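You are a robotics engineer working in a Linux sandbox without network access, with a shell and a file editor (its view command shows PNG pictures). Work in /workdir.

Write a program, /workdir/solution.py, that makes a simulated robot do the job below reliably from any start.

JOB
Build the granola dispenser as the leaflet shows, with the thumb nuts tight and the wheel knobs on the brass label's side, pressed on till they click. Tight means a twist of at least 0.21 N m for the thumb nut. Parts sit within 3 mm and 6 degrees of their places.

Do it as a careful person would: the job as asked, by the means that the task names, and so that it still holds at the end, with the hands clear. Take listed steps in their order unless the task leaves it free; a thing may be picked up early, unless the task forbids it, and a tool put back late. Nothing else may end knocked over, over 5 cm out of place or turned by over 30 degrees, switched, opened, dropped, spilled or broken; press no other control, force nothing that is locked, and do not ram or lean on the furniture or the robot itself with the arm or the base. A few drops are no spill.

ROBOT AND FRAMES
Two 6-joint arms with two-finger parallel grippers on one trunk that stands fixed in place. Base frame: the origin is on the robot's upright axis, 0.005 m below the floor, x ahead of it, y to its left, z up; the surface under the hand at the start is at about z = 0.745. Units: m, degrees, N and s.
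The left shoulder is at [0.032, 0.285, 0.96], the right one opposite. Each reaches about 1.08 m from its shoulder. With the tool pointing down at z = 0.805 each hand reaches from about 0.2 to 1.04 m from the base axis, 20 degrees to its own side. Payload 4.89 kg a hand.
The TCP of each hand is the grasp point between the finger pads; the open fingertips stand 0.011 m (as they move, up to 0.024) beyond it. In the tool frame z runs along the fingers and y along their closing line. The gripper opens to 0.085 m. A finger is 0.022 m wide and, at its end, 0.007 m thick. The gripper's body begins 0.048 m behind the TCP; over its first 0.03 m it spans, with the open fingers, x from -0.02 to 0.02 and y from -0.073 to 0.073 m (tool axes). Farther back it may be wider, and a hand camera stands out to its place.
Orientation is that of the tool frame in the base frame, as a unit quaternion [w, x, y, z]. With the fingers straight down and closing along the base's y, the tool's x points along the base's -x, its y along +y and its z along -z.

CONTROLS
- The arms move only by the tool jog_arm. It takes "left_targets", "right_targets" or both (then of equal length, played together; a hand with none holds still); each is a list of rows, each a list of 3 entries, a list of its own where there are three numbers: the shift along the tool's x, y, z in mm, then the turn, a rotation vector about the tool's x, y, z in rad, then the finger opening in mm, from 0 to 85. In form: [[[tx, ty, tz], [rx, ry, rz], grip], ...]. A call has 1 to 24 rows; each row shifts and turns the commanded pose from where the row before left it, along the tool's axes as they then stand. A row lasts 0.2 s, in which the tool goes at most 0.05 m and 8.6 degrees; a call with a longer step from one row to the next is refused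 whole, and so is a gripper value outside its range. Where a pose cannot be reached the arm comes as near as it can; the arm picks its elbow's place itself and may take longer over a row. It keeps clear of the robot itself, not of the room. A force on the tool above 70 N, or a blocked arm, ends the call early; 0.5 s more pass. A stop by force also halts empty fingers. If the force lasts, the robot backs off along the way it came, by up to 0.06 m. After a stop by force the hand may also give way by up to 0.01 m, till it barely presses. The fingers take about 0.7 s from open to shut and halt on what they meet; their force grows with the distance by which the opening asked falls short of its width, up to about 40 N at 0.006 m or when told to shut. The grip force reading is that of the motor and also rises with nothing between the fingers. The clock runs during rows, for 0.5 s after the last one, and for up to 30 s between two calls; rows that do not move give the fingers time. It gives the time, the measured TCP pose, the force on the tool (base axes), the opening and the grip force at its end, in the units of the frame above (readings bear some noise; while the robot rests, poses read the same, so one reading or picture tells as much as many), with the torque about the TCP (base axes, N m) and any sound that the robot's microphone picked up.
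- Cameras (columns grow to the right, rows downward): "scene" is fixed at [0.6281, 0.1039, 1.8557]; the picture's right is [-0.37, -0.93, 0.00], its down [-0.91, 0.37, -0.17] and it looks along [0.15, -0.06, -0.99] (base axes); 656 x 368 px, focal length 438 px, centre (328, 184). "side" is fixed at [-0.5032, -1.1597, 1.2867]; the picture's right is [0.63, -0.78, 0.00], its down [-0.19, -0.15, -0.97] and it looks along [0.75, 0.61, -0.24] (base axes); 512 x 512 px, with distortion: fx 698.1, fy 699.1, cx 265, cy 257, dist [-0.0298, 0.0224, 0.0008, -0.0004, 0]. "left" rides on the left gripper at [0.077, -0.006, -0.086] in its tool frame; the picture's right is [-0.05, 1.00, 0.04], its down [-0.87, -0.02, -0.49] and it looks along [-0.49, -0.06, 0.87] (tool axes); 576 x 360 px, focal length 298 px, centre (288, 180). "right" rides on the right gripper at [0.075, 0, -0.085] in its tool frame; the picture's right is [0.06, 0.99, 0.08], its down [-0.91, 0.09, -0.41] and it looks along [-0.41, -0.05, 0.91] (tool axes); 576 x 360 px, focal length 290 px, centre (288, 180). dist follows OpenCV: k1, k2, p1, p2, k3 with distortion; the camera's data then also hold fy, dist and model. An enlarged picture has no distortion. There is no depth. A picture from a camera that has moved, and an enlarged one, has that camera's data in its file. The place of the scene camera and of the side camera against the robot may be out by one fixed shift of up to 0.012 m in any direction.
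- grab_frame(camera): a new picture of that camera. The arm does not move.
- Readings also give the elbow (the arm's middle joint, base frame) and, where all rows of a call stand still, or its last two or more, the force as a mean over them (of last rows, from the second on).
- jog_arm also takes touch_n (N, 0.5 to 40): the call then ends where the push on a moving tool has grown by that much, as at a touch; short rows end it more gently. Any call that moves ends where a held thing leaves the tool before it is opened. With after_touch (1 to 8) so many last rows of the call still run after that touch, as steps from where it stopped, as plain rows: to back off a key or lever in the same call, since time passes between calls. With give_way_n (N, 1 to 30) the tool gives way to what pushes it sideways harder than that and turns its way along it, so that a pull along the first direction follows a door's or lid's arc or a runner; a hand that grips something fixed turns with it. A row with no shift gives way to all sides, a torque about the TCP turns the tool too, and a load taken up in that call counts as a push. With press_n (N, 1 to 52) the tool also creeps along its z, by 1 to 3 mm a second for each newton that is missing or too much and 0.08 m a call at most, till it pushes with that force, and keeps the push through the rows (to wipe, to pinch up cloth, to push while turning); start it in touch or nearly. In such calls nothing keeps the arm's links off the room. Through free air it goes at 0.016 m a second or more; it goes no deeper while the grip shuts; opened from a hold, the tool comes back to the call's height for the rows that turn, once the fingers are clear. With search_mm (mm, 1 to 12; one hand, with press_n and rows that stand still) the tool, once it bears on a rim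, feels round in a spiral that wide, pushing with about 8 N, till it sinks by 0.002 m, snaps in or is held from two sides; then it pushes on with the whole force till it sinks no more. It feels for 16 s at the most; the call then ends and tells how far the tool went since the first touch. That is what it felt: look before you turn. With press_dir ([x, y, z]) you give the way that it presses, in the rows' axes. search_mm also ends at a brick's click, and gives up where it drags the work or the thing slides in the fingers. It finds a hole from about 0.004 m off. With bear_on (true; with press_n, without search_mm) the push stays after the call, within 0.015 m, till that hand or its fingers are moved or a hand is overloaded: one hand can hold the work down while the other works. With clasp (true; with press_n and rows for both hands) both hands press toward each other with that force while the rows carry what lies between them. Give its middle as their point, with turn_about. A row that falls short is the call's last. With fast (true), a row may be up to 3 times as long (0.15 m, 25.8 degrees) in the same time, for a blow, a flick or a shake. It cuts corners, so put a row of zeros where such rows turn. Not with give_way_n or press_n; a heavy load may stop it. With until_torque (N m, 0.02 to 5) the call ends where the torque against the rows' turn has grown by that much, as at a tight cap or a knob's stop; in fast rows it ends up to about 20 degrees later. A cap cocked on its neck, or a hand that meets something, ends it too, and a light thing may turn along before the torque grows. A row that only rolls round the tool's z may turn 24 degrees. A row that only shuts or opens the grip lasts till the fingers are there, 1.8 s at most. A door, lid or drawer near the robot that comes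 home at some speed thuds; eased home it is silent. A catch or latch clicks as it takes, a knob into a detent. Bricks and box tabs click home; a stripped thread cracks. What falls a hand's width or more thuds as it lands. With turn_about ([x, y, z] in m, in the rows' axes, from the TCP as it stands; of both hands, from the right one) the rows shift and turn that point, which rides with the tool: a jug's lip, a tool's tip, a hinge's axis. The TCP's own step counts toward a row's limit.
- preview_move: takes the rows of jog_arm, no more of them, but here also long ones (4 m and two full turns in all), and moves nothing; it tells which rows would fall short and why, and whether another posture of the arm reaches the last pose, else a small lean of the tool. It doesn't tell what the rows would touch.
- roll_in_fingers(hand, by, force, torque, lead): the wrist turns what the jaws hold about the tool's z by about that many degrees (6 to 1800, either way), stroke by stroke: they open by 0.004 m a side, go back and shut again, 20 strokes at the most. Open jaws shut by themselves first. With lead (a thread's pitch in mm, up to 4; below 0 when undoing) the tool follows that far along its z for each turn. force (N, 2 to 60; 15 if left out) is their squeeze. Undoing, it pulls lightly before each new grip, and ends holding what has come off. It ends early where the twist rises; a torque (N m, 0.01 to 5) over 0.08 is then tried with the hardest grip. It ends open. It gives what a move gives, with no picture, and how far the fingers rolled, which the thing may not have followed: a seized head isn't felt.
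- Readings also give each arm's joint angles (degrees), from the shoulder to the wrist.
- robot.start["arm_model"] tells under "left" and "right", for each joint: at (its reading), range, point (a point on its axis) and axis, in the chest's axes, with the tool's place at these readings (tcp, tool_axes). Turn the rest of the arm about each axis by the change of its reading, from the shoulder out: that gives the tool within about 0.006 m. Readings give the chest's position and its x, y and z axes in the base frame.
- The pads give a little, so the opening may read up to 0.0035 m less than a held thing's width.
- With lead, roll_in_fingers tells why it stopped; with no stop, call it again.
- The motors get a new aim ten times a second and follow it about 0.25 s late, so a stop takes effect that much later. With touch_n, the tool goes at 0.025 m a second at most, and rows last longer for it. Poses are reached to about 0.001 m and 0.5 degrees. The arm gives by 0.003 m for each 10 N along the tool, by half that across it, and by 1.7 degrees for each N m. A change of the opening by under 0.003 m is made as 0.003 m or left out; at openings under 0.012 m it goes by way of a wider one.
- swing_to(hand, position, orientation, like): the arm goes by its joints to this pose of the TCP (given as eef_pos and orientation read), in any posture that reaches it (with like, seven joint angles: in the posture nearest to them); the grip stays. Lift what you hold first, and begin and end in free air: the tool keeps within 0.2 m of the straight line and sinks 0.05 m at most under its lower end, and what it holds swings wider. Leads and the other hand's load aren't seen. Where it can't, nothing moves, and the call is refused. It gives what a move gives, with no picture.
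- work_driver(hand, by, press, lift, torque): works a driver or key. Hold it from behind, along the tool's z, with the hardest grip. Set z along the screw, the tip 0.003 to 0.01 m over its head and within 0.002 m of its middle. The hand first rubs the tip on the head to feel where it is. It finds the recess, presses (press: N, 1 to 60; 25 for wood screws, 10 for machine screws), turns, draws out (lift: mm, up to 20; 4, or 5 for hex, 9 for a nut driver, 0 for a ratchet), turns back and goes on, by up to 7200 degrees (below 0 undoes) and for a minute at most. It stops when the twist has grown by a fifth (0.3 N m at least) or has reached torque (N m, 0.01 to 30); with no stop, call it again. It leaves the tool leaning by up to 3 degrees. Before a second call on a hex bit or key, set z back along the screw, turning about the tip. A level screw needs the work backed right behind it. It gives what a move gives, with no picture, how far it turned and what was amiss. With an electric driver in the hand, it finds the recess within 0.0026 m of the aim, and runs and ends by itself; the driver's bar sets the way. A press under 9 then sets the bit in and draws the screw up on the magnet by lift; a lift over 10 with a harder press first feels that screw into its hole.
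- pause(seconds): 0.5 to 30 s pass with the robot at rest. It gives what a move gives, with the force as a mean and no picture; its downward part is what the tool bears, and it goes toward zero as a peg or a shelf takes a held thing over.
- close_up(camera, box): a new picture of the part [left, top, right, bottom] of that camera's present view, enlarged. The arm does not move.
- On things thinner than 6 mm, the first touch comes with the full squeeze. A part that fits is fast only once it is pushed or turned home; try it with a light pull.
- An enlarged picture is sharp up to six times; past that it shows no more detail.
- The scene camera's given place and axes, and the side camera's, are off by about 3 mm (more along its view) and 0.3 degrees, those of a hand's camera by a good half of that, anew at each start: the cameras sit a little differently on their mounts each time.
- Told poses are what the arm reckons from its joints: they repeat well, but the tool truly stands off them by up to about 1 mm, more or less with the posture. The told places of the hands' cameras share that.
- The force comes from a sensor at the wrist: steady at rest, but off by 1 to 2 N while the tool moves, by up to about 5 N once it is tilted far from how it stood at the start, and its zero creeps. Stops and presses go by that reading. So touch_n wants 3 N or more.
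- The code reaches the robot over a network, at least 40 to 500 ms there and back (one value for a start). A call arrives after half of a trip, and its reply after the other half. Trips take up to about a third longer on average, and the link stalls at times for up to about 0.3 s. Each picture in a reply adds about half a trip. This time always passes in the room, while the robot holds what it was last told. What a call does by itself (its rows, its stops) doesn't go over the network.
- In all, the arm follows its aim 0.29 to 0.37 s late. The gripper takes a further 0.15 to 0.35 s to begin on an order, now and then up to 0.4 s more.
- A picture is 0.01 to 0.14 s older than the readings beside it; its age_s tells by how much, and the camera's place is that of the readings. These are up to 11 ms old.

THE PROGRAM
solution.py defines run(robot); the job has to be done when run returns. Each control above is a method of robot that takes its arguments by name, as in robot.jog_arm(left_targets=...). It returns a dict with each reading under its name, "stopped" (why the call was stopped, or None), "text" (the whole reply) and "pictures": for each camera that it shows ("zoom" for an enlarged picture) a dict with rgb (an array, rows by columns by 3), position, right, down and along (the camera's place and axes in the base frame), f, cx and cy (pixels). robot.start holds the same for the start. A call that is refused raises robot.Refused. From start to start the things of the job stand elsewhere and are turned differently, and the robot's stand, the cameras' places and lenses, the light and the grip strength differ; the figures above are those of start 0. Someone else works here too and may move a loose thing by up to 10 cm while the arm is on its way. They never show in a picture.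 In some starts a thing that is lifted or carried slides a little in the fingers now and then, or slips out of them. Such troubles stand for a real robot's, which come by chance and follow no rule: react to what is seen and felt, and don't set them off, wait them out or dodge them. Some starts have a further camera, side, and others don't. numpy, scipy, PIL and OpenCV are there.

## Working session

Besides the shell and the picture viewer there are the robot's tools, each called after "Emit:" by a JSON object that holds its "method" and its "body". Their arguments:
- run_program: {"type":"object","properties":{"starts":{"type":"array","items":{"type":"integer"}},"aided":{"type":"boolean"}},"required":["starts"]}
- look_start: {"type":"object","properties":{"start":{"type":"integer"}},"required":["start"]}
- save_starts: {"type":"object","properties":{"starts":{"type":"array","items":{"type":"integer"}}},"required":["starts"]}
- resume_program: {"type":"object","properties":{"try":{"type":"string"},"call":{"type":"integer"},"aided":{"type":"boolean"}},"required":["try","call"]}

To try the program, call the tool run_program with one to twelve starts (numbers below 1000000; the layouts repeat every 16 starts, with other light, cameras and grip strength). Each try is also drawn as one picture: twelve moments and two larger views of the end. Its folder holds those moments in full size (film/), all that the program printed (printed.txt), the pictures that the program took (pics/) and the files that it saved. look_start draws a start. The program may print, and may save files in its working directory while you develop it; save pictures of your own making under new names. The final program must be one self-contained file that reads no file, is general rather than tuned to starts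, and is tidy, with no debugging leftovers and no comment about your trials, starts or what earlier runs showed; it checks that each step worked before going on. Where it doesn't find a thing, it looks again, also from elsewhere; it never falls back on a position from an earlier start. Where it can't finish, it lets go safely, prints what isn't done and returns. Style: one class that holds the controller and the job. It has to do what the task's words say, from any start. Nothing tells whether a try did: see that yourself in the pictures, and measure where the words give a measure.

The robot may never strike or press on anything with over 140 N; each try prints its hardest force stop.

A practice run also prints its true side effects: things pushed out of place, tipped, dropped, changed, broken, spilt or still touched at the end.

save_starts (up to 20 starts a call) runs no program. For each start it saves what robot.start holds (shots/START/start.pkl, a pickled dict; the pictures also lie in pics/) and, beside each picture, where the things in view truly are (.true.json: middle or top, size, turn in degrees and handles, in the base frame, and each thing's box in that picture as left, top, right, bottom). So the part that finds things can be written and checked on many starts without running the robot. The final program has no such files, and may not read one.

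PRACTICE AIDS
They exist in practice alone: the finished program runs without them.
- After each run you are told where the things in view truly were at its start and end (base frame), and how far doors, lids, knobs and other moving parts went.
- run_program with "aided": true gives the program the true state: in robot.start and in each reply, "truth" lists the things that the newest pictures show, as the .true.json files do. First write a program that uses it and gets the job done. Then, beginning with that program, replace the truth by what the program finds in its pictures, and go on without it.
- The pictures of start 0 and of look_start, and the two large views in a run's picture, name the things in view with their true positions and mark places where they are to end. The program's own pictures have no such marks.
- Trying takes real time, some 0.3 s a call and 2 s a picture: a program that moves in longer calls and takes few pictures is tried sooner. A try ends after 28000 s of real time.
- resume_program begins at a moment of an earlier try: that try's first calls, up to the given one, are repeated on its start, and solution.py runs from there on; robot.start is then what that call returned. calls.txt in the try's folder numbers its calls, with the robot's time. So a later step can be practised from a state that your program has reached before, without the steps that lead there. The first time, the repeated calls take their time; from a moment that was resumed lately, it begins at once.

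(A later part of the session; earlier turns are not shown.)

```bash
cd /workdir; ls; ls src dev runs; wc -l src/*; cat src/00_head.py src/03_arm.py src/05_shapes.py
```

```text
__pycache__
dev
pics
runs
shots
solution.py
src
start0
v
dev:
c1.py
dims.py
ed.py
fing.py
g.py
geo.py
harness.py
j1.py
lib0.py
mk.sh
mont.py
p1.py
p2.py
p3.py
p4.py
r.py
reach.py
sizes.py
t.py
tr.py
tri.py

runs:
002_start12
003_start12
005_start12
006_start12
007_start12
008_start12
009_start11
009_start9
011_start11

src:
00_head.py
03_arm.py
05_shapes.py
10_motion.py
15_look.py
20_fit.py
30_plan.py
40_job.py
  177 src/00_head.py
   79 src/03_arm.py
   57 src/05_shapes.py
  174 src/10_motion.py
  143 src/15_look.py
   87 src/20_fit.py
   66 src/30_plan.py
  107 src/40_job.py
  890 total
"""Builds the granola dispenser with two arms.

The scene camera finds the parts roughly. The hand cameras, calibrated on the bridge plate, fit
each part's edges to get its exact pose: on the table, in the fingers and once it is in its place.
Poses are 4 x 4 matrices in the base frame; lengths are in metres, except in the drawings (mm).
"""
import itertools
from types import SimpleNamespace

import cv2
import numpy as np
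from scipy.spatial.distance import cdist
from scipy.spatial.transform import Rotation

MM = 0.001
HANDS = ("left", "right")
SIDE = {"left": 1.0, "right": -1.0}
UP = np.array([0.0, 0.0, 1.0])


# ---------------------------------------------------------------------------------- geometry

def shift(x=0.0, y=0.0, z=0.0):
    pose = np.eye(4)
    pose[:3, 3] = x, y, z
    return pose


def turn(axis, degrees):
    i, j = {"x": (1, 2), "y": (2, 0), "z": (0, 1)}[axis]
    pose = np.eye(4)
    pose[i, i] = pose[j, j] = np.cos(np.radians(degrees))
    pose[j, i] = np.sin(np.radians(degrees))
    pose[i, j] = -pose[j, i]
    return pose


def nudge(six):
    """The pose made of a shift and a rotation vector."""
    pose = shift(*six[:3])
    pose[:3, :3] = cv2.Rodrigues(np.array(six[3:6], float))[0]
    return pose


def inv(pose):
    return np.linalg.inv(pose)


def carry(pose, points):
    return points @ pose[:3, :3].T + pose[:3, 3]


def unit(vectors):
    return vectors / (np.linalg.norm(vectors, axis=-1, keepdims=True) + 1e-12)


def wrap(degrees, period=360.0):
    return (degrees + period / 2) % period - period / 2


def heading(vector):
    return np.degrees(np.arctan2(vector[1], vector[0]))


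def angle_between(a, b):
    return np.degrees(np.arccos(np.clip(unit(a) @ unit(b), -1, 1)))


def rotvec(pose):
    return Rotation.from_matrix(pose[:3, :3]).as_rotvec()


def gap(a, b):
    """How far two poses lie apart, in metres and in degrees."""
    return np.linalg.norm(a[:3, 3] - b[:3, 3]), np.degrees(np.linalg.norm(rotvec(inv(a) @ b)))


# ------------------------------------------------------------------------------------ solids
# A shape is a list of boxes and rods; one marked "cut" is taken out of those before it.

def box(length, width, bottom, top, x=0.0, y=0.0, cut=False, frame=np.eye(4), rod=False, seen=True):
    pose = frame @ shift(x * MM, y * MM, (bottom + top) / 2 * MM)
    half = np.array([length, width, top - bottom]) / 2 * MM
    return SimpleNamespace(pose=pose, back=inv(pose), half=half, cut=cut, rod=rod, seen=seen)


def rod(diameter, bottom, top, **more):
    return box(diameter, diameter, bottom, top, rod=True, **more)


def beyond(solid, points):
    """How far points lie beyond each pair of a solid's faces; all below zero means inside."""
    local = np.abs(carry(solid.back, points))
    if solid.rod:
        return np.stack([np.hypot(local[..., 0], local[..., 1]), local[..., 2]], -1) - solid.half[1:]
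    return local - solid.half


def inside(shape, points):
    filled = np.zeros(points.shape[:-1], bool)
    for solid in shape:
        filled[beyond(solid, points).max(-1) < 0] = not solid.cut
    return filled


def distance_to(shape, points):
    """Distance of points from a shape, with its hollows counted as filled."""
    nearest = np.full(points.shape[:-1], np.inf)
    for solid in shape:
        if not solid.cut:
            over = beyond(solid, points)
            nearest = np.minimum(nearest, np.linalg.norm(np.maximum(over, 0), axis=-1) + np.minimum(over.max(-1), 0))
    return nearest


def hides(shape, points, eye):
    """Which points the shape hides from the eye."""
    spans = []
    for solid in shape:
        start = carry(solid.back, points)
        way = unit(carry(solid.back, eye) - start) + 1e-9
        ends = np.stack([(-solid.half - start) / way, (solid.half - start) / way])
        enter, leave = ends.min(0).max(1), ends.max(0).min(1)
        if solid.rod:
            a = (way[:, :2] ** 2).sum(1)
            b = (way[:, :2] * start[:, :2]).sum(1)
            root = np.sqrt(np.maximum(b * b - a * ((start[:, :2] ** 2).sum(1) - solid.half[0] ** 2), 0))
            enter, leave = np.maximum(enter, (-b - root) / a), np.minimum(leave, (-b + root) / a)
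        spans.append((enter, leave))
    probes = np.maximum(np.concatenate(spans), 0) + 0.4 * MM
    filled = np.zeros(probes.shape, bool)
    for solid, (enter, leave) in zip(shape, spans):
        filled[(probes > enter) & (probes < leave)] = not solid.cut
    return (filled & (probes < np.linalg.norm(eye - points, axis=1))).any(0)


def creases(shape, spacing):
    """Points along a shape's edges, and the edges' directions there."""
    rows = []
    for solid in (solid for solid in shape if solid.seen):
        local = []
        if solid.rod:
            count = max(24, int(2 * np.pi * solid.half[0] / spacing))
            for angle, end in itertools.product(np.arange(count) * 2 * np.pi / count, (-1, 1)):
                out = np.array([np.cos(angle), np.sin(angle), 0])
                local.append(((out + end * UP) * solid.half, np.cross(UP, out), out))
        else:
            for axis, a, b in itertools.product(range(3), (-1, 1), (-1, 1)):
                along, first, second = np.roll(np.eye(3), -axis, 0)
                count = int(2 * solid.half[axis] / spacing)
                for part in (np.arange(count) + 0.5) / max(count, 1) * 2 - 1:
                    local.append(((part * along + a * first + b * second) * solid.half, along, first))
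        placed = np.array(local) @ solid.pose[:3, :3].T
        placed[:, 0] += solid.pose[:3, 3]
        rows.append(placed)
    points, along, first = np.concatenate(rows).transpose(1, 0, 2)
    second = np.cross(along, first)
    around = sum(inside(shape, points + 0.1 * MM * (a * first + b * second)).astype(int)
                 for a, b in itertools.product((-1, 1), repeat=2))
    return points[around % 2 == 1], along[around % 2 == 1]


def flanks(shape, eye, spacing):
    """Points along the outlines of a shape's rods as the eye sees them, and their directions."""
    points, along = [np.zeros((0, 3))], [np.zeros((0, 3))]
    for solid in shape:
        local = carry(solid.back, eye)
        if solid.rod and solid.seen and not solid.cut and np.hypot(*local[:2]) > 3 * solid.half[0]:
            heights = np.arange(spacing / 2 - solid.half[2], solid.half[2], spacing)
            for side in (-1, 1):
                angle = np.arctan2(local[1], local[0]) + side * np.arccos(solid.half[0] / np.hypot(*local[:2]))
                rim = solid.half[0] * np.array([np.cos(angle), np.sin(angle), 0])
                points.append(carry(solid.pose, rim + heights[:, None] * UP))
                along.append(np.tile(solid.pose[:3, 2], (len(heights), 1)))
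    return np.concatenate(points), np.concatenate(along)


# --------------------------------------------------------------------------------------- arm
# Joint angles are in degrees, from the shoulder to the wrist, without the reading that is always 0.

SHOULDER = {hand: np.array([0.06, 0.42 * SIDE[hand], 0.96]) for hand in HANDS}
UPPER_ARM, FOREARM, WRIST_ASIDE, WRIST_AHEAD, HAND_LENGTH = 0.425, 0.392, 0.134, 0.1, 0.242
JOINT_RANGE = np.array([(-120, 120), (-45, 108), (7, 155), (-60, 268), (25, 155), (-170, 170)])
DOWN = turn("y", 180)


def arm_frames(hand, joints):
    """Frames at the elbow, at the forearm's end, at the wrist's middle and at the TCP."""
    side = SIDE[hand]
    elbow = shift(*SHOULDER[hand]) @ turn("z", -side * joints[0]) @ turn("y", joints[1]) @ shift(z=UPPER_ARM)
    fore = elbow @ turn("y", joints[2]) @ shift(z=FOREARM) @ turn("y", -joints[3])
    wrist = fore @ shift(WRIST_AHEAD, -side * WRIST_ASIDE) @ turn("x", side * (joints[4] - 90))
    return elbow, fore, wrist, wrist @ turn("z", side * joints[5]) @ shift(z=-HAND_LENGTH) @ DOWN


def arm_joints(hand, pose):
    """The joint angles for a tool pose with the elbow up, or None if it is out of reach."""
    side, along = SIDE[hand], pose[:3, 2]
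    wrist = pose[:3, 3] - HAND_LENGTH * along - SHOULDER[hand]
    if np.hypot(*wrist[:2]) < 0.25:
        return None
    bearing = np.arctan2(wrist[1], wrist[0]) + side * np.arcsin(WRIST_ASIDE / np.hypot(*wrist[:2]))
    out, across = np.array([np.cos(bearing), np.sin(bearing), 0]), np.array([-np.sin(bearing), np.cos(bearing), 0])
    pitch = np.arctan2(along @ out, -along[2])
    ahead = np.cos(pitch) * out + np.sin(pitch) * UP
    reach, height = wrist @ out - WRIST_AHEAD * np.cos(pitch), wrist[2] - WRIST_AHEAD * np.sin(pitch)
    bend = (reach ** 2 + height ** 2 - UPPER_ARM ** 2 - FOREARM ** 2) / (2 * UPPER_ARM * FOREARM)
    if abs(bend) > 1:
        return None
    elbow = np.arccos(bend)
    lift = np.arctan2(reach, height) - np.arctan2(FOREARM * np.sin(elbow), UPPER_ARM + FOREARM * bend)
    roll = np.arctan2(-pose[:3, 1] @ ahead, -pose[:3, 0] @ ahead)
    joints = np.degrees([-side * bearing, lift, elbow, lift + elbow + pitch,
                         np.pi / 2 + side * np.arcsin(np.clip(along @ across, -1, 1)), side * roll])
    return joints if ((joints > JOINT_RANGE[:, 0]) & (joints < JOINT_RANGE[:, 1])).all() else None


def fingertip(opening):
    """How far the fingertips stand beyond the TCP: they swing forward as they shut."""
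    return np.sqrt(0.057 ** 2 - (opening / 2 - 0.006) ** 2) - 0.0328


def finger_balls(opening):
    """Balls (x, y, z, radius in the tool frame) that fill the fingers."""
    tip = fingertip(opening)
    # Each row: distance from the tip, from the pad's face and from the finger's middle plane; radius.
    rows = np.array([(3, 3.5, 8, 3.8), (3, 3.5, 2.5, 3.8), (12, 6.5, 5, 7), (21, 6.5, 5, 7), (31, 6.5, 5, 7),
                     (45, 10, 6, 11), (50, 24, 6, 11), (66, 20, 6, 16)]) * MM
    return np.array([(a * x, b * (opening / 2 + y), tip - back, radius)
                     for back, y, x, radius in rows for a in (-1, 1) for b in (-1, 1)])


def finger_screen(opening):
    """The fingers as solids in the tool frame, somewhat enlarged, for what they hide from the hand's camera."""
    tip, face = fingertip(opening) / MM, opening / 2 / MM
    return [box(42, 150, -100, -46)] + [solid for side in (-1, 1) for solid in (
        box(25, 17, tip - 40, tip + 1.5, y=side * (face + 7)), box(32, 40, tip - 62, tip - 36, y=side * (face + 15)))]


# Gripper body, camera and wrist, with some room to spare.
HAND_BALLS = MM * np.array([(0, y, -68, 21) for y in (-54, -28, 28, 54)] + [(0, y, -60, 13) for y in (-12, 12)]
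                           + [(0, 0, -z, 47) for z in (118, 150, 185)] + [(0, 0, -225, 56), (0, 0, -262, 56)]
                           + [(81, 0, -98, 29), (56, 0, -114, 18), (-43, 0, -99, 28)])


def arm_balls(hand, joints, opening):
    """Balls in the base frame that fill an arm, the fingers first."""
    elbow, fore, wrist, tool = arm_frames(hand, joints)
    balls = np.concatenate([finger_balls(opening), HAND_BALLS])
    balls[:, :3] = carry(tool, balls[:, :3])
    aside = -SIDE[hand] * WRIST_ASIDE * fore[:3, 1]
    links = [fore[:3, 3] + part * aside for part in (0, 0.5, 1)] + [fore[:3, 3] + aside + 0.05 * fore[:3, 0]]
    links += list(np.linspace(fore[:3, 3], elbow[:3, 3], 7)[1:])
    return np.concatenate([balls, np.c_[links, np.full(len(links), 0.058)]])


def walls(length, width, bottom, top, thick):
    return ([box(thick, width, bottom, top, x=side * (length - thick) / 2) for side in (-1, 1)]
            + [box(length, thick, bottom, top, y=side * (width - thick) / 2) for side in (-1, 1)])


# ------------------------------------------------------------------------------------- parts
# Drawn at their largest size, each from the middle of its foot; the wheel from its middle.
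# The brass label is on the base's -y side, and the wheel's long axle end points along -y.

BAY, POST = 51, 126
AXLE = turn("x", 90)
DRAWINGS = {
    "base": [box(293.4, 139.4, 0.6, 14)]
    + [solid for x in (-BAY, BAY) for solid in (box(91, 65, 14, 17, x), box(86, 60, 14, 17, x, cut=True))]
    + [solid for x in (-POST, POST) for solid in (rod(23.6, 14, 82, x=x), rod(8, 82, 106, x=x))],
    "bridge": [box(284, 58, 0, 10)] + [box(35, 31, 0, 10, x, cut=True) for x in (-BAY, BAY)]
    + [rod(9.5, 0, 10, x=x, cut=True) for x in (-POST, POST)],
    "dish": [box(84, 58, 0, 16), box(79, 53, 3, 16, cut=True)],
    "nut": [rod(30, 5, 15), rod(8.5, 5, 15, cut=True)],
    "chute": [box(34, 30, 2, 22), box(54, 44, 22, 76), box(48, 38, 25, 76, cut=True), box(28, 24, 0, 25, cut=True),
              box(9.2, 44, 43.4, 76, cut=True)],
    "wheel": [rod(8, -25.2, 42.8, frame=AXLE), rod(16, -17, 17, frame=AXLE)]
    + [box(41.7, 3, -17, 17, frame=AXLE @ turn("z", angle)) for angle in (0, 60, 120)],
    "knob": [rod(20, 0, 12), rod(34, 12, 24)],
    "hopper": [box(61, 51, 0, 14.3), box(55, 45, 0, 12, cut=True, seen=False), box(48, 38, 12, 14.3, cut=True),
               box(94, 58, 117.7, 118), box(88, 52, 117.7, 118, cut=True)],
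    "lid": [box(87, 51, 0, 6.5, seen=False), box(95.8, 59.6, 6.5, 9.6), box(39.4, 12, 9.6, 27)],
    "pads": [box(22, 6.65, -26.2, 11.3, y=side * 46) for side in (-1, 1)]
    + [box(16, 7, -25, 5, y=side * 52.8, seen=False) for side in (-1, 1)]
    + [box(5, 110, 8.5, 12, x=side * 11, cut=True, seen=False) for side in (-1, 1)],
}
# What the fingers and the arm have to keep off.
BODIES = dict(DRAWINGS, dish=[box(84, 58, 0, 3)] + walls(84, 58, 0, 16, 2.5), nut=[rod(30, 0, 15)],
              wheel=[rod(8, -26, 43, frame=AXLE), rod(42, -17, 17, frame=AXLE)],
              hopper=[box(62, 52, 0, 30), box(94, 58, 30, 60)] + walls(94, 58, 60, 118, 3))
# Height of a drawing's origin when the part rests on the table.
RESTING = dict.fromkeys(DRAWINGS, 0.0) | {"wheel": 18.9}
# Ways to hold a part: turn of the closing line from the part's y, width between the pads, middle of the
# contact, lowest height for the fingertips, and a cost; from 6 on: only to fetch the part nearer.
GRIPS = {
    "dish": [(0, 58, (0, 0, 12), 5, 0), (90, 2.5, (40.7, 0, 12), 5, 6)],
    "bridge": [(0, 58, (0, 0, 8), 2, 0)],
    "nut": [(0, 30, (0, 0, 10), 4, 0)],
    "chute": [(90, 54, (0, 0, 65), 52, 0), (0, 44, (0, 0, 65), 52, 0.3)],
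    "wheel": [(0, 69, (0, -8.8, 0), -12, 0), (90, 8, (0, -40, 0), -10, 6)],
    "knob": [(0, 34, (0, 0, 18), 4, 0)],
    "hopper": [(0, 58, (0, 0, 105), 90, 0), (0, 58, (28, 0, 103), 86, 1), (90, 3, (45.5, 0, 108), 96, 6)],
    "lid": [(0, 12, (0, 0, 21), 12, 0), (90, 40, (0, 0, 21), 12, 1)],
}
TILTS = (0, 10, 20, 30, 38, 45, 52, 60)
# Where each part belongs: on which part, how high on that one's drawing, and how deep it goes in.
SEATS = {
    "dish": ("base", 14, 3), "bridge": ("base", 82, 25), "nut": ("bridge", 10, 15), "chute": ("bridge", -12, 22),
    "wheel": ("chute", 47.4, 50), "knob": ("wheel", 0, 12), "hopper": ("chute", 64, 12), "lid": ("hopper", 111.5, 6.5),
}
```

```bash
cd /workdir; cat src/10_motion.py src/15_look.py
```

```text
class DispenserBuilder:
    """The controller and the job. A step that can't be done raises RuntimeError."""

    def __init__(self, robot):
        self.robot = robot
        self.state = dict(robot.start)
        self.opening = {hand: min(self.width(hand), 0.085) for hand in HANDS}
        self.held = dict.fromkeys(HANDS)
        self.lenses = robot.start["pictures"]
        self.mount = {hand: inv(self.tool(hand)) @ self.camera_pose(self.lenses[hand]) for hand in HANDS}
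        self.lens_error = {camera: np.eye(4) for camera in self.lenses}
        self.edges = {kind: creases(shape, 1.6 * MM) for kind, shape in DRAWINGS.items()}
        self.corners = {kind: creases(shape, 7 * MM)[0] for kind, shape in BODIES.items()}
        self.scale = 0.967
        self.table = 0.74
        self.things = []
        self.barrier = np.zeros((0, 3))

    # ------------------------------------------------------------------------------- readings

    def call(self, control, **arguments):
        reply = getattr(self.robot, control)(**arguments)
        self.state.update(reply)
        return reply

    def tool(self, hand):
        pose = shift(*self.state[hand + "_eef_pos"])
        pose[:3, :3] = Rotation.from_quat(np.roll(self.state[hand + "_orientation"], -1)).as_matrix()
        return pose

    def joints(self, hand):
        return np.delete(self.state[hand + "_joint angles"], 2)

    def width(self, hand):
        return self.state[hand + "_gripper_width"]

    def force(self, hand):
        return np.array(self.state[hand + "_ft_force"])

    def at(self, x=0.0, y=0.0, z=0.0):
        """A shift given in the drawings' measures."""
        return shift(*np.array([x, y, z]) * self.scale * MM)

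    # ------------------------------------------------------------------------------ clearance

    def room_around(self, balls, things):
        """The least distance from balls to any of the things."""
        least = 0.1
        for thing in things:
            local = carry(inv(self.sized(thing.pose)), balls[:, :3])
            corners = self.corners[thing.kind]
            near = np.maximum(local - corners.max(0), corners.min(0) - local).max(1) < balls[:, 3] + 0.04
            if near.any():
                least = min(least, (distance_to(BODIES[thing.kind], local[near]) * self.scale - balls[near, 3]).min())
        return least

    def room(self, hand, joints, opening, things, load=None):
        """The least distance of an arm and its load from the things, the other arm and the furniture."""
        balls = arm_balls(hand, joints, opening)
        if (balls[:, 2] - balls[:, 3]).min() < self.table - 1.0 * MM:
            return -1.0
        if load is not None:
            corners = carry(arm_frames(hand, joints)[3] @ self.sized(load.in_hand), self.corners[load.kind])
            balls = np.concatenate([balls, np.c_[corners, np.zeros(len(corners))]])
        other = self.other(hand)
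        fixed = np.concatenate([arm_balls(other, self.joints(other), self.width(other)),
                                np.c_[self.barrier, np.zeros(len(self.barrier))]])
        fixed = fixed[np.linalg.norm(fixed[:, :3] - balls[0, :3], axis=1) < 0.55]
        apart = cdist(balls[:, :3], fixed[:, :3]) - balls[:, 3:] - fixed[:, 3]
        return min(self.room_around(balls, things), apart.min(initial=0.1))

    @staticmethod
    def other(hand):
        return HANDS[1 - HANDS.index(hand)]

    def standing(self, *but):
        """The things that are in no hand."""
        left_out = list(self.held.values()) + list(but)
        return [thing for thing in self.things if not any(thing is one for one in left_out)]

    # --------------------------------------------------------------------------------- moving

    def jog(self, hand, poses, still=0, **options):
        """Leads a hand through poses, one to a row, and stays for some more rows. Gives the last reply."""
        rows, before = [], self.tool(hand)
        for pose in poses:
            step = inv(before) @ pose
            rows.append([(step[:3, 3] / MM).tolist(), rotvec(step).tolist(), float(self.opening[hand] / MM)])
            before = pose
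        rows += [[[0, 0, 0], [0, 0, 0], float(self.opening[hand] / MM)]] * still
        for first in range(0, len(rows), 24):
            reply = self.call("jog_arm", **{hand + "_targets": rows[first:first + 24]}, **options)
            if reply["stopped"]:
                break
        return reply

    @staticmethod
    def line(start, goal, step, angle=6.0):
        """Poses along the straight way from start to goal."""
        length, degrees = gap(start, goal)
        count = int(max(length / step, degrees / angle)) + 1
        change = inv(start) @ goal
        six = np.r_[change[:3, 3], rotvec(change)]
        return [start @ nudge(six * i / count) for i in range(1, count + 1)]

    def slide(self, hand, goal, step=0.015, still=0, **options):
        return self.jog(hand, self.line(self.tool(hand), goal, step), still, **options)

    def settle(self, hand, goal, points=np.zeros((1, 3)), within=0.4 * MM):
        """Brings a hand to a pose, correcting it till the points (tool frame) are close to their places."""
        self.slide(hand, goal, still=2)
        for _ in range(5):
            if np.linalg.norm(carry(self.tool(hand), points) - carry(goal, points), axis=1).max() < within:
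                break
            miss = inv(self.tool(hand)) @ goal
            self.jog(hand, [self.tool(hand) @ nudge(0.7 * np.r_[miss[:3, 3], rotvec(miss)])], still=1)

    def set_fingers(self, hand, opening):
        opening = float(np.clip(opening, 0, 0.085))
        if abs(opening - self.opening[hand]) > 0.5 * MM:
            self.opening[hand] = opening
            self.jog(hand, [], still=2)

    def raised(self, hand, pose, height):
        """The pose lifted to a height, and drawn toward the shoulder as far as the arm needs."""
        inward = unit((SHOULDER[hand] - pose[:3, 3]) * [1, 1, 0])
        for back in np.arange(0, 0.2, 0.01):
            lifted = shift(*(back * inward + max(height - pose[2, 3], 0) * UP)) @ pose
            joints = arm_joints(hand, lifted)
            if joints is not None and (joints[2] > 20 or height <= pose[2, 3]):
                return lifted
        return pose

    def route(self, hand, goal):
        """Poses that lead up, across over everything on the table, and down to the goal."""
        start, load, things = self.tool(hand), self.held[hand], self.standing()
        hang = 0.03 if load is None else np.linalg.norm(carry(self.sized(load.in_hand), self.corners[load.kind])[:, ::2], axis=1).max()
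        hang = min(hang, 0.125 if load is not None and load.kind == "hopper" else 0.09 if load is not None and load.kind == "chute" else 0.045)
        best, best_room = None, -np.inf
        for height in self.table + hang + np.array([0.14, 0.19, 0.24, 0.30, 0.36]):
            over_start, over_goal = self.raised(hand, start, height), self.raised(hand, goal, height)
            first, last = arm_joints(hand, over_start), arm_joints(hand, over_goal)
            if last is None:
                continue
            first = self.joints(hand) if first is None else first
            fine = np.linspace(first, last, 25)
            frames = [arm_frames(hand, joints)[3] for joints in fine]
            pace = np.array([gap(a, b) for a, b in zip(frames, frames[1:])]).max(0) / (0.036, 7.5)
            across = np.linspace(first, last, int(24 * pace.max()) + 2)
            least = min(self.room(hand, joints, self.width(hand), things, load) for joints in across)
            if least > best_room + 2 * MM:
                best_room = least
                best = (self.line(start, over_start, 0.025) + [arm_frames(hand, joints)[3] for joints in across[1:]]
                        + self.line(over_goal, goal, 0.025))
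            if least > 0.025:
                break
        if best_room < 2 * MM:
            raise RuntimeError(f"the {hand} arm has no clear way")
        return best

    def travel(self, hand, goal):
        """Takes a hand to a pose in free air."""
        reply = self.jog(hand, self.route(hand, goal), still=2)
        if not reply["stopped"] and gap(self.tool(hand), goal)[0] > 2 * MM:
            reply = self.slide(hand, goal, still=2)
        if reply["stopped"] or gap(self.tool(hand), goal)[0] > 6 * MM:
            raise RuntimeError(f"the {hand} arm didn't arrive: {reply['stopped']}")

    def park(self, hand):
        """Takes an arm back to its own side, clear of the table and of the scene camera's view."""
        rest = shift(0.27, 0.74 * SIDE[hand], 1.08) @ turn("z", 60 * SIDE[hand]) @ DOWN
        if gap(self.tool(hand), rest)[0] > 0.02:
            self.travel(hand, rest)

    # ------------------------------------------------------------------------------- pictures

    @staticmethod
    def camera_pose(picture):
        pose = shift(*picture["position"])
        pose[:3, :3] = Rotation.from_matrix(np.array([picture["right"], picture["down"], picture["along"]]).T).as_matrix()
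        return pose

    def snap(self, camera, points=None):
        """A new view from a camera, enlarged as far as the given points allow."""
        lens = self.lenses[camera]
        size = np.array(lens["rgb"].shape[1::-1])
        part = 1.0
        if points is not None:
            pose = self.tool(camera) @ self.mount[camera] if camera in HANDS else self.camera_pose(lens)
            whole = SimpleNamespace(f=lens["f"], centre=np.array([lens["cx"], lens["cy"]]))
            where = np.clip(self.pixels(whole, carry(inv(pose @ self.lens_error[camera]), points)), 0, size)
            part = max((np.ptp(where, axis=0) / size).max(), 1 / 6)
        if part > 0.9:
            picture = self.call("grab_frame", camera=camera)["pictures"][camera]
        else:
            corner = np.clip((where.min(0) + where.max(0) - part * size) / 2, 0, size * (1 - part))
            frame = [int(value) for value in (*corner, *(corner + part * size))]
            picture = self.call("close_up", camera=camera, box=frame)["pictures"]["zoom"]
        told = self.camera_pose(picture)
        view = SimpleNamespace(told=told, pose=told @ self.lens_error[camera], f=picture["f"], screens=[],
                               centre=np.array([picture["cx"], picture["cy"]]) - 0.5,
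                               image=cv2.GaussianBlur(np.asarray(picture["rgb"], np.float32), (0, 0), 0.7))
        if camera in HANDS:
            view.tool = told @ inv(self.mount[camera])
            view.screens.append((finger_screen(self.width(camera)), view.tool))
        return view

    def around(self, kind, pose, margin):
        """Points that enclose a part with a margin."""
        corners = carry(self.sized(pose), self.corners[kind])
        return np.concatenate([corners + margin * way for way in np.concatenate([np.eye(3), -np.eye(3)])[[0, 1, 3, 4]]])

    @staticmethod
    def edge_maps(image):
        """For eight directions, how clearly an edge of that direction passes at or next to each pixel."""
        slope_x, slope_y = (cv2.Sobel(image, cv2.CV_32F, *order) / 8 for order in ((1, 0), (0, 1)))
        xx, yy, xy = (slope_x ** 2).sum(2), (slope_y ** 2).sum(2), (slope_x * slope_y).sum(2)
        contrast = np.sqrt(xx + yy) / (image.mean(2) + 40)
        strength, doubled = contrast ** 2 / (contrast ** 2 + 0.06 ** 2), np.arctan2(-2 * xy, yy - xx)
        maps = []
        for direction in np.arange(8) * np.pi / 4:
            match = cv2.dilate((strength * np.maximum(np.cos(doubled - direction), 0) ** 2).astype(np.float32), np.ones((3, 3)))
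            maps.append(cv2.GaussianBlur(match, (0, 0), 0.7) - 0.5 * cv2.blur(match, (21, 21)))
        return np.array(maps)

    def search(self, view, kind, poses, shifts, screens=()):
        """Tries each pose with each shift (base frame). Gives the one that suits the picture's edges best, and how well."""
        depth = np.linalg.norm(carry(self.sized(poses[0]), self.edges[kind][0]).mean(0) - view.pose[:3, 3])
        shrink = min(1.0, depth / view.f / (0.7 * MM))
        maps = self.edge_maps(cv2.resize(view.image, None, fx=shrink, fy=shrink, interpolation=cv2.INTER_AREA))
        maps[:, [0, -1]] = maps[:, :, [0, -1]] = 0
        limit = np.array(maps.shape[:0:-1]) - 1
        local_shifts = (shifts @ view.pose[:3, :3]).astype(np.float32)
        best, best_score = poses[0], -1.0
        for pose in poses:
            points, along = self.outline(view, kind, self.sized(pose), screens)
            if len(points) < 15:
                continue
            chosen = np.linspace(0, len(points) - 1, min(len(points), 130)).astype(int)
            to_camera = inv(view.pose) @ self.sized(pose)
            local = carry(to_camera, points[chosen])
            tangent = self.pixels(view, carry(to_camera, (points + MM * along)[chosen])) - self.pixels(view, local)
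            direction = np.round(heading(tangent.T) / 22.5).astype(int) % 8
            where = (self.pixels(view, local.astype(np.float32) + local_shifts[:, None]) + 0.5) * shrink
            where = np.clip(where, 0, limit).astype(int)
            scores = maps[direction, where[..., 1], where[..., 0]].mean(1)
            if scores.max() > best_score:
                best, best_score = shift(*shifts[scores.argmax()]) @ pose, scores.max()
        return best, best_score

    @staticmethod
    def grid(first, second, reach, step=1.4 * MM):
        """Shifts along two directions that fill a circle."""
        steps = np.arange(-int(reach / step), int(reach / step) + 1) * step
        return np.array([a * first + b * second for a in steps for b in steps if np.hypot(a, b) <= reach])

    def refine(self, views, kind, pose, spread, screens=(), frame=None, reaches=(2.0, 1.2, 0.8, 0.5)):
        """Fits a part's pose; spread is how far it may be off along (mm) and about (degrees) the frame's axes."""
        frame = pose if frame is None else frame
        rest = self.sized(inv(frame) @ pose)
        spread = np.r_[np.array(spread[:3]) * MM, np.radians(spread[3:])]
        six, share, _ = self.fit(views, kind, lambda x, view: inv(view.pose) @ frame @ nudge(x) @ rest, spread, screens, reaches)
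        return frame @ nudge(six) @ inv(frame) @ pose, share

    def locate(self, view, kind, pose, reach, swing, screens=(), height=0.7):
        """Finds a standing part within reach (m) and swing (degrees) of a pose. Gives its pose and the share of its edges seen."""
        step = np.degrees(1.6 * MM / np.abs(self.corners[kind][:, :2]).max())
        count = 0 if kind in ("nut", "knob") else int(swing / step)
        centre = shift(*pose[:3, 3])
        poses = [centre @ turn("z", i * step) @ inv(centre) @ pose for i in range(-count, count + 1)]
        rough, _ = self.search(view, kind, poses, self.grid(*np.eye(3)[:2], reach), screens)
        return self.refine([view], kind, rough, (3, 3, height, 0.05, 0.05, 3), screens, shift(*rough[:3, 3]))

    def viewpoint(self, hand, point, bearing, lean, distance):
        """The tool pose from which the hand's camera looks at a point along a bearing, leaning from straight down."""
        sight = unit(self.mount[hand][:3, :3] @ [0, -0.2, 1])
        pose = turn("z", bearing) @ turn("y", np.degrees(np.arctan2(-sight[0], sight[2])) - lean) @ DOWN
        pose[:3, 3] = point - pose[:3, :3] @ (self.mount[hand][:3, 3] + distance * sight)
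        return pose

    def free(self, hand, pose, margin=0.02):
        """Whether the hand, as it is, can stand at a pose."""
        joints = arm_joints(hand, pose)
        return (joints is not None and joints[2] > 12
                and self.room(hand, joints, self.width(hand), self.standing(), self.held[hand]) > margin)

    def calibrate(self, hand):
        """Learns from the open fingers' pads how the hand's camera truly sits."""
        self.set_fingers(hand, 0.085)
        view = self.snap(hand, carry(self.tool(hand), self.edges["pads"][0] * 1.1))
        view.screens = []
        mount = self.mount[hand]
        six, share, _ = self.fit([view], "pads", lambda x, _: inv(mount @ nudge(x)), [0.002] * 3 + [0.001] * 3,
                                 reaches=(4, 3, 2, 1.2, 0.8, 0.5))
        self.lens_error[hand] = nudge(six)
        return share

    def measure(self, hand, thing):
        """Looks at a part from three sides. Gives the parts' size and the table's height."""
        out = heading(thing.pose[:3, 3] - SHOULDER[hand])
        views = []
        for lean, distance in ((5, 0.38), (-15, 0.24), (40, 0.26)):
            tries = (self.viewpoint(hand, thing.pose[:3, 3], out, lean + more, distance + back)
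                     for more in (0, -10, 10, 20, 30) for back in (0, 0.05, 0.1))
            pose = next((pose for pose in tries if self.free(hand, pose, 0.03)), None)
            if pose is not None:
                self.travel(hand, pose)
                if not views:
                    self.calibrate(hand)
                views.append(self.snap(hand, self.around(thing.kind, thing.pose, 0.025)))
        pose, _ = self.locate(views[0], thing.kind, thing.pose, 0.025, 4, height=10)
        x, share, doubt = self.fit(
            views, thing.kind, lambda x, view: inv(view.pose) @ self.sized(pose @ nudge(x)) @ np.diag([1 + x[6]] * 3 + [1]),
            [0.01, 0.01, 0.01, 0.001, 0.001, 0.03, 0.03], reaches=(8, 6, 4, 3, 2, 1.2, 0.8, 0.6))
        thing.pose = pose @ nudge(x)
        return self.scale * (1 + x[6]), thing.pose[2, 3]
```

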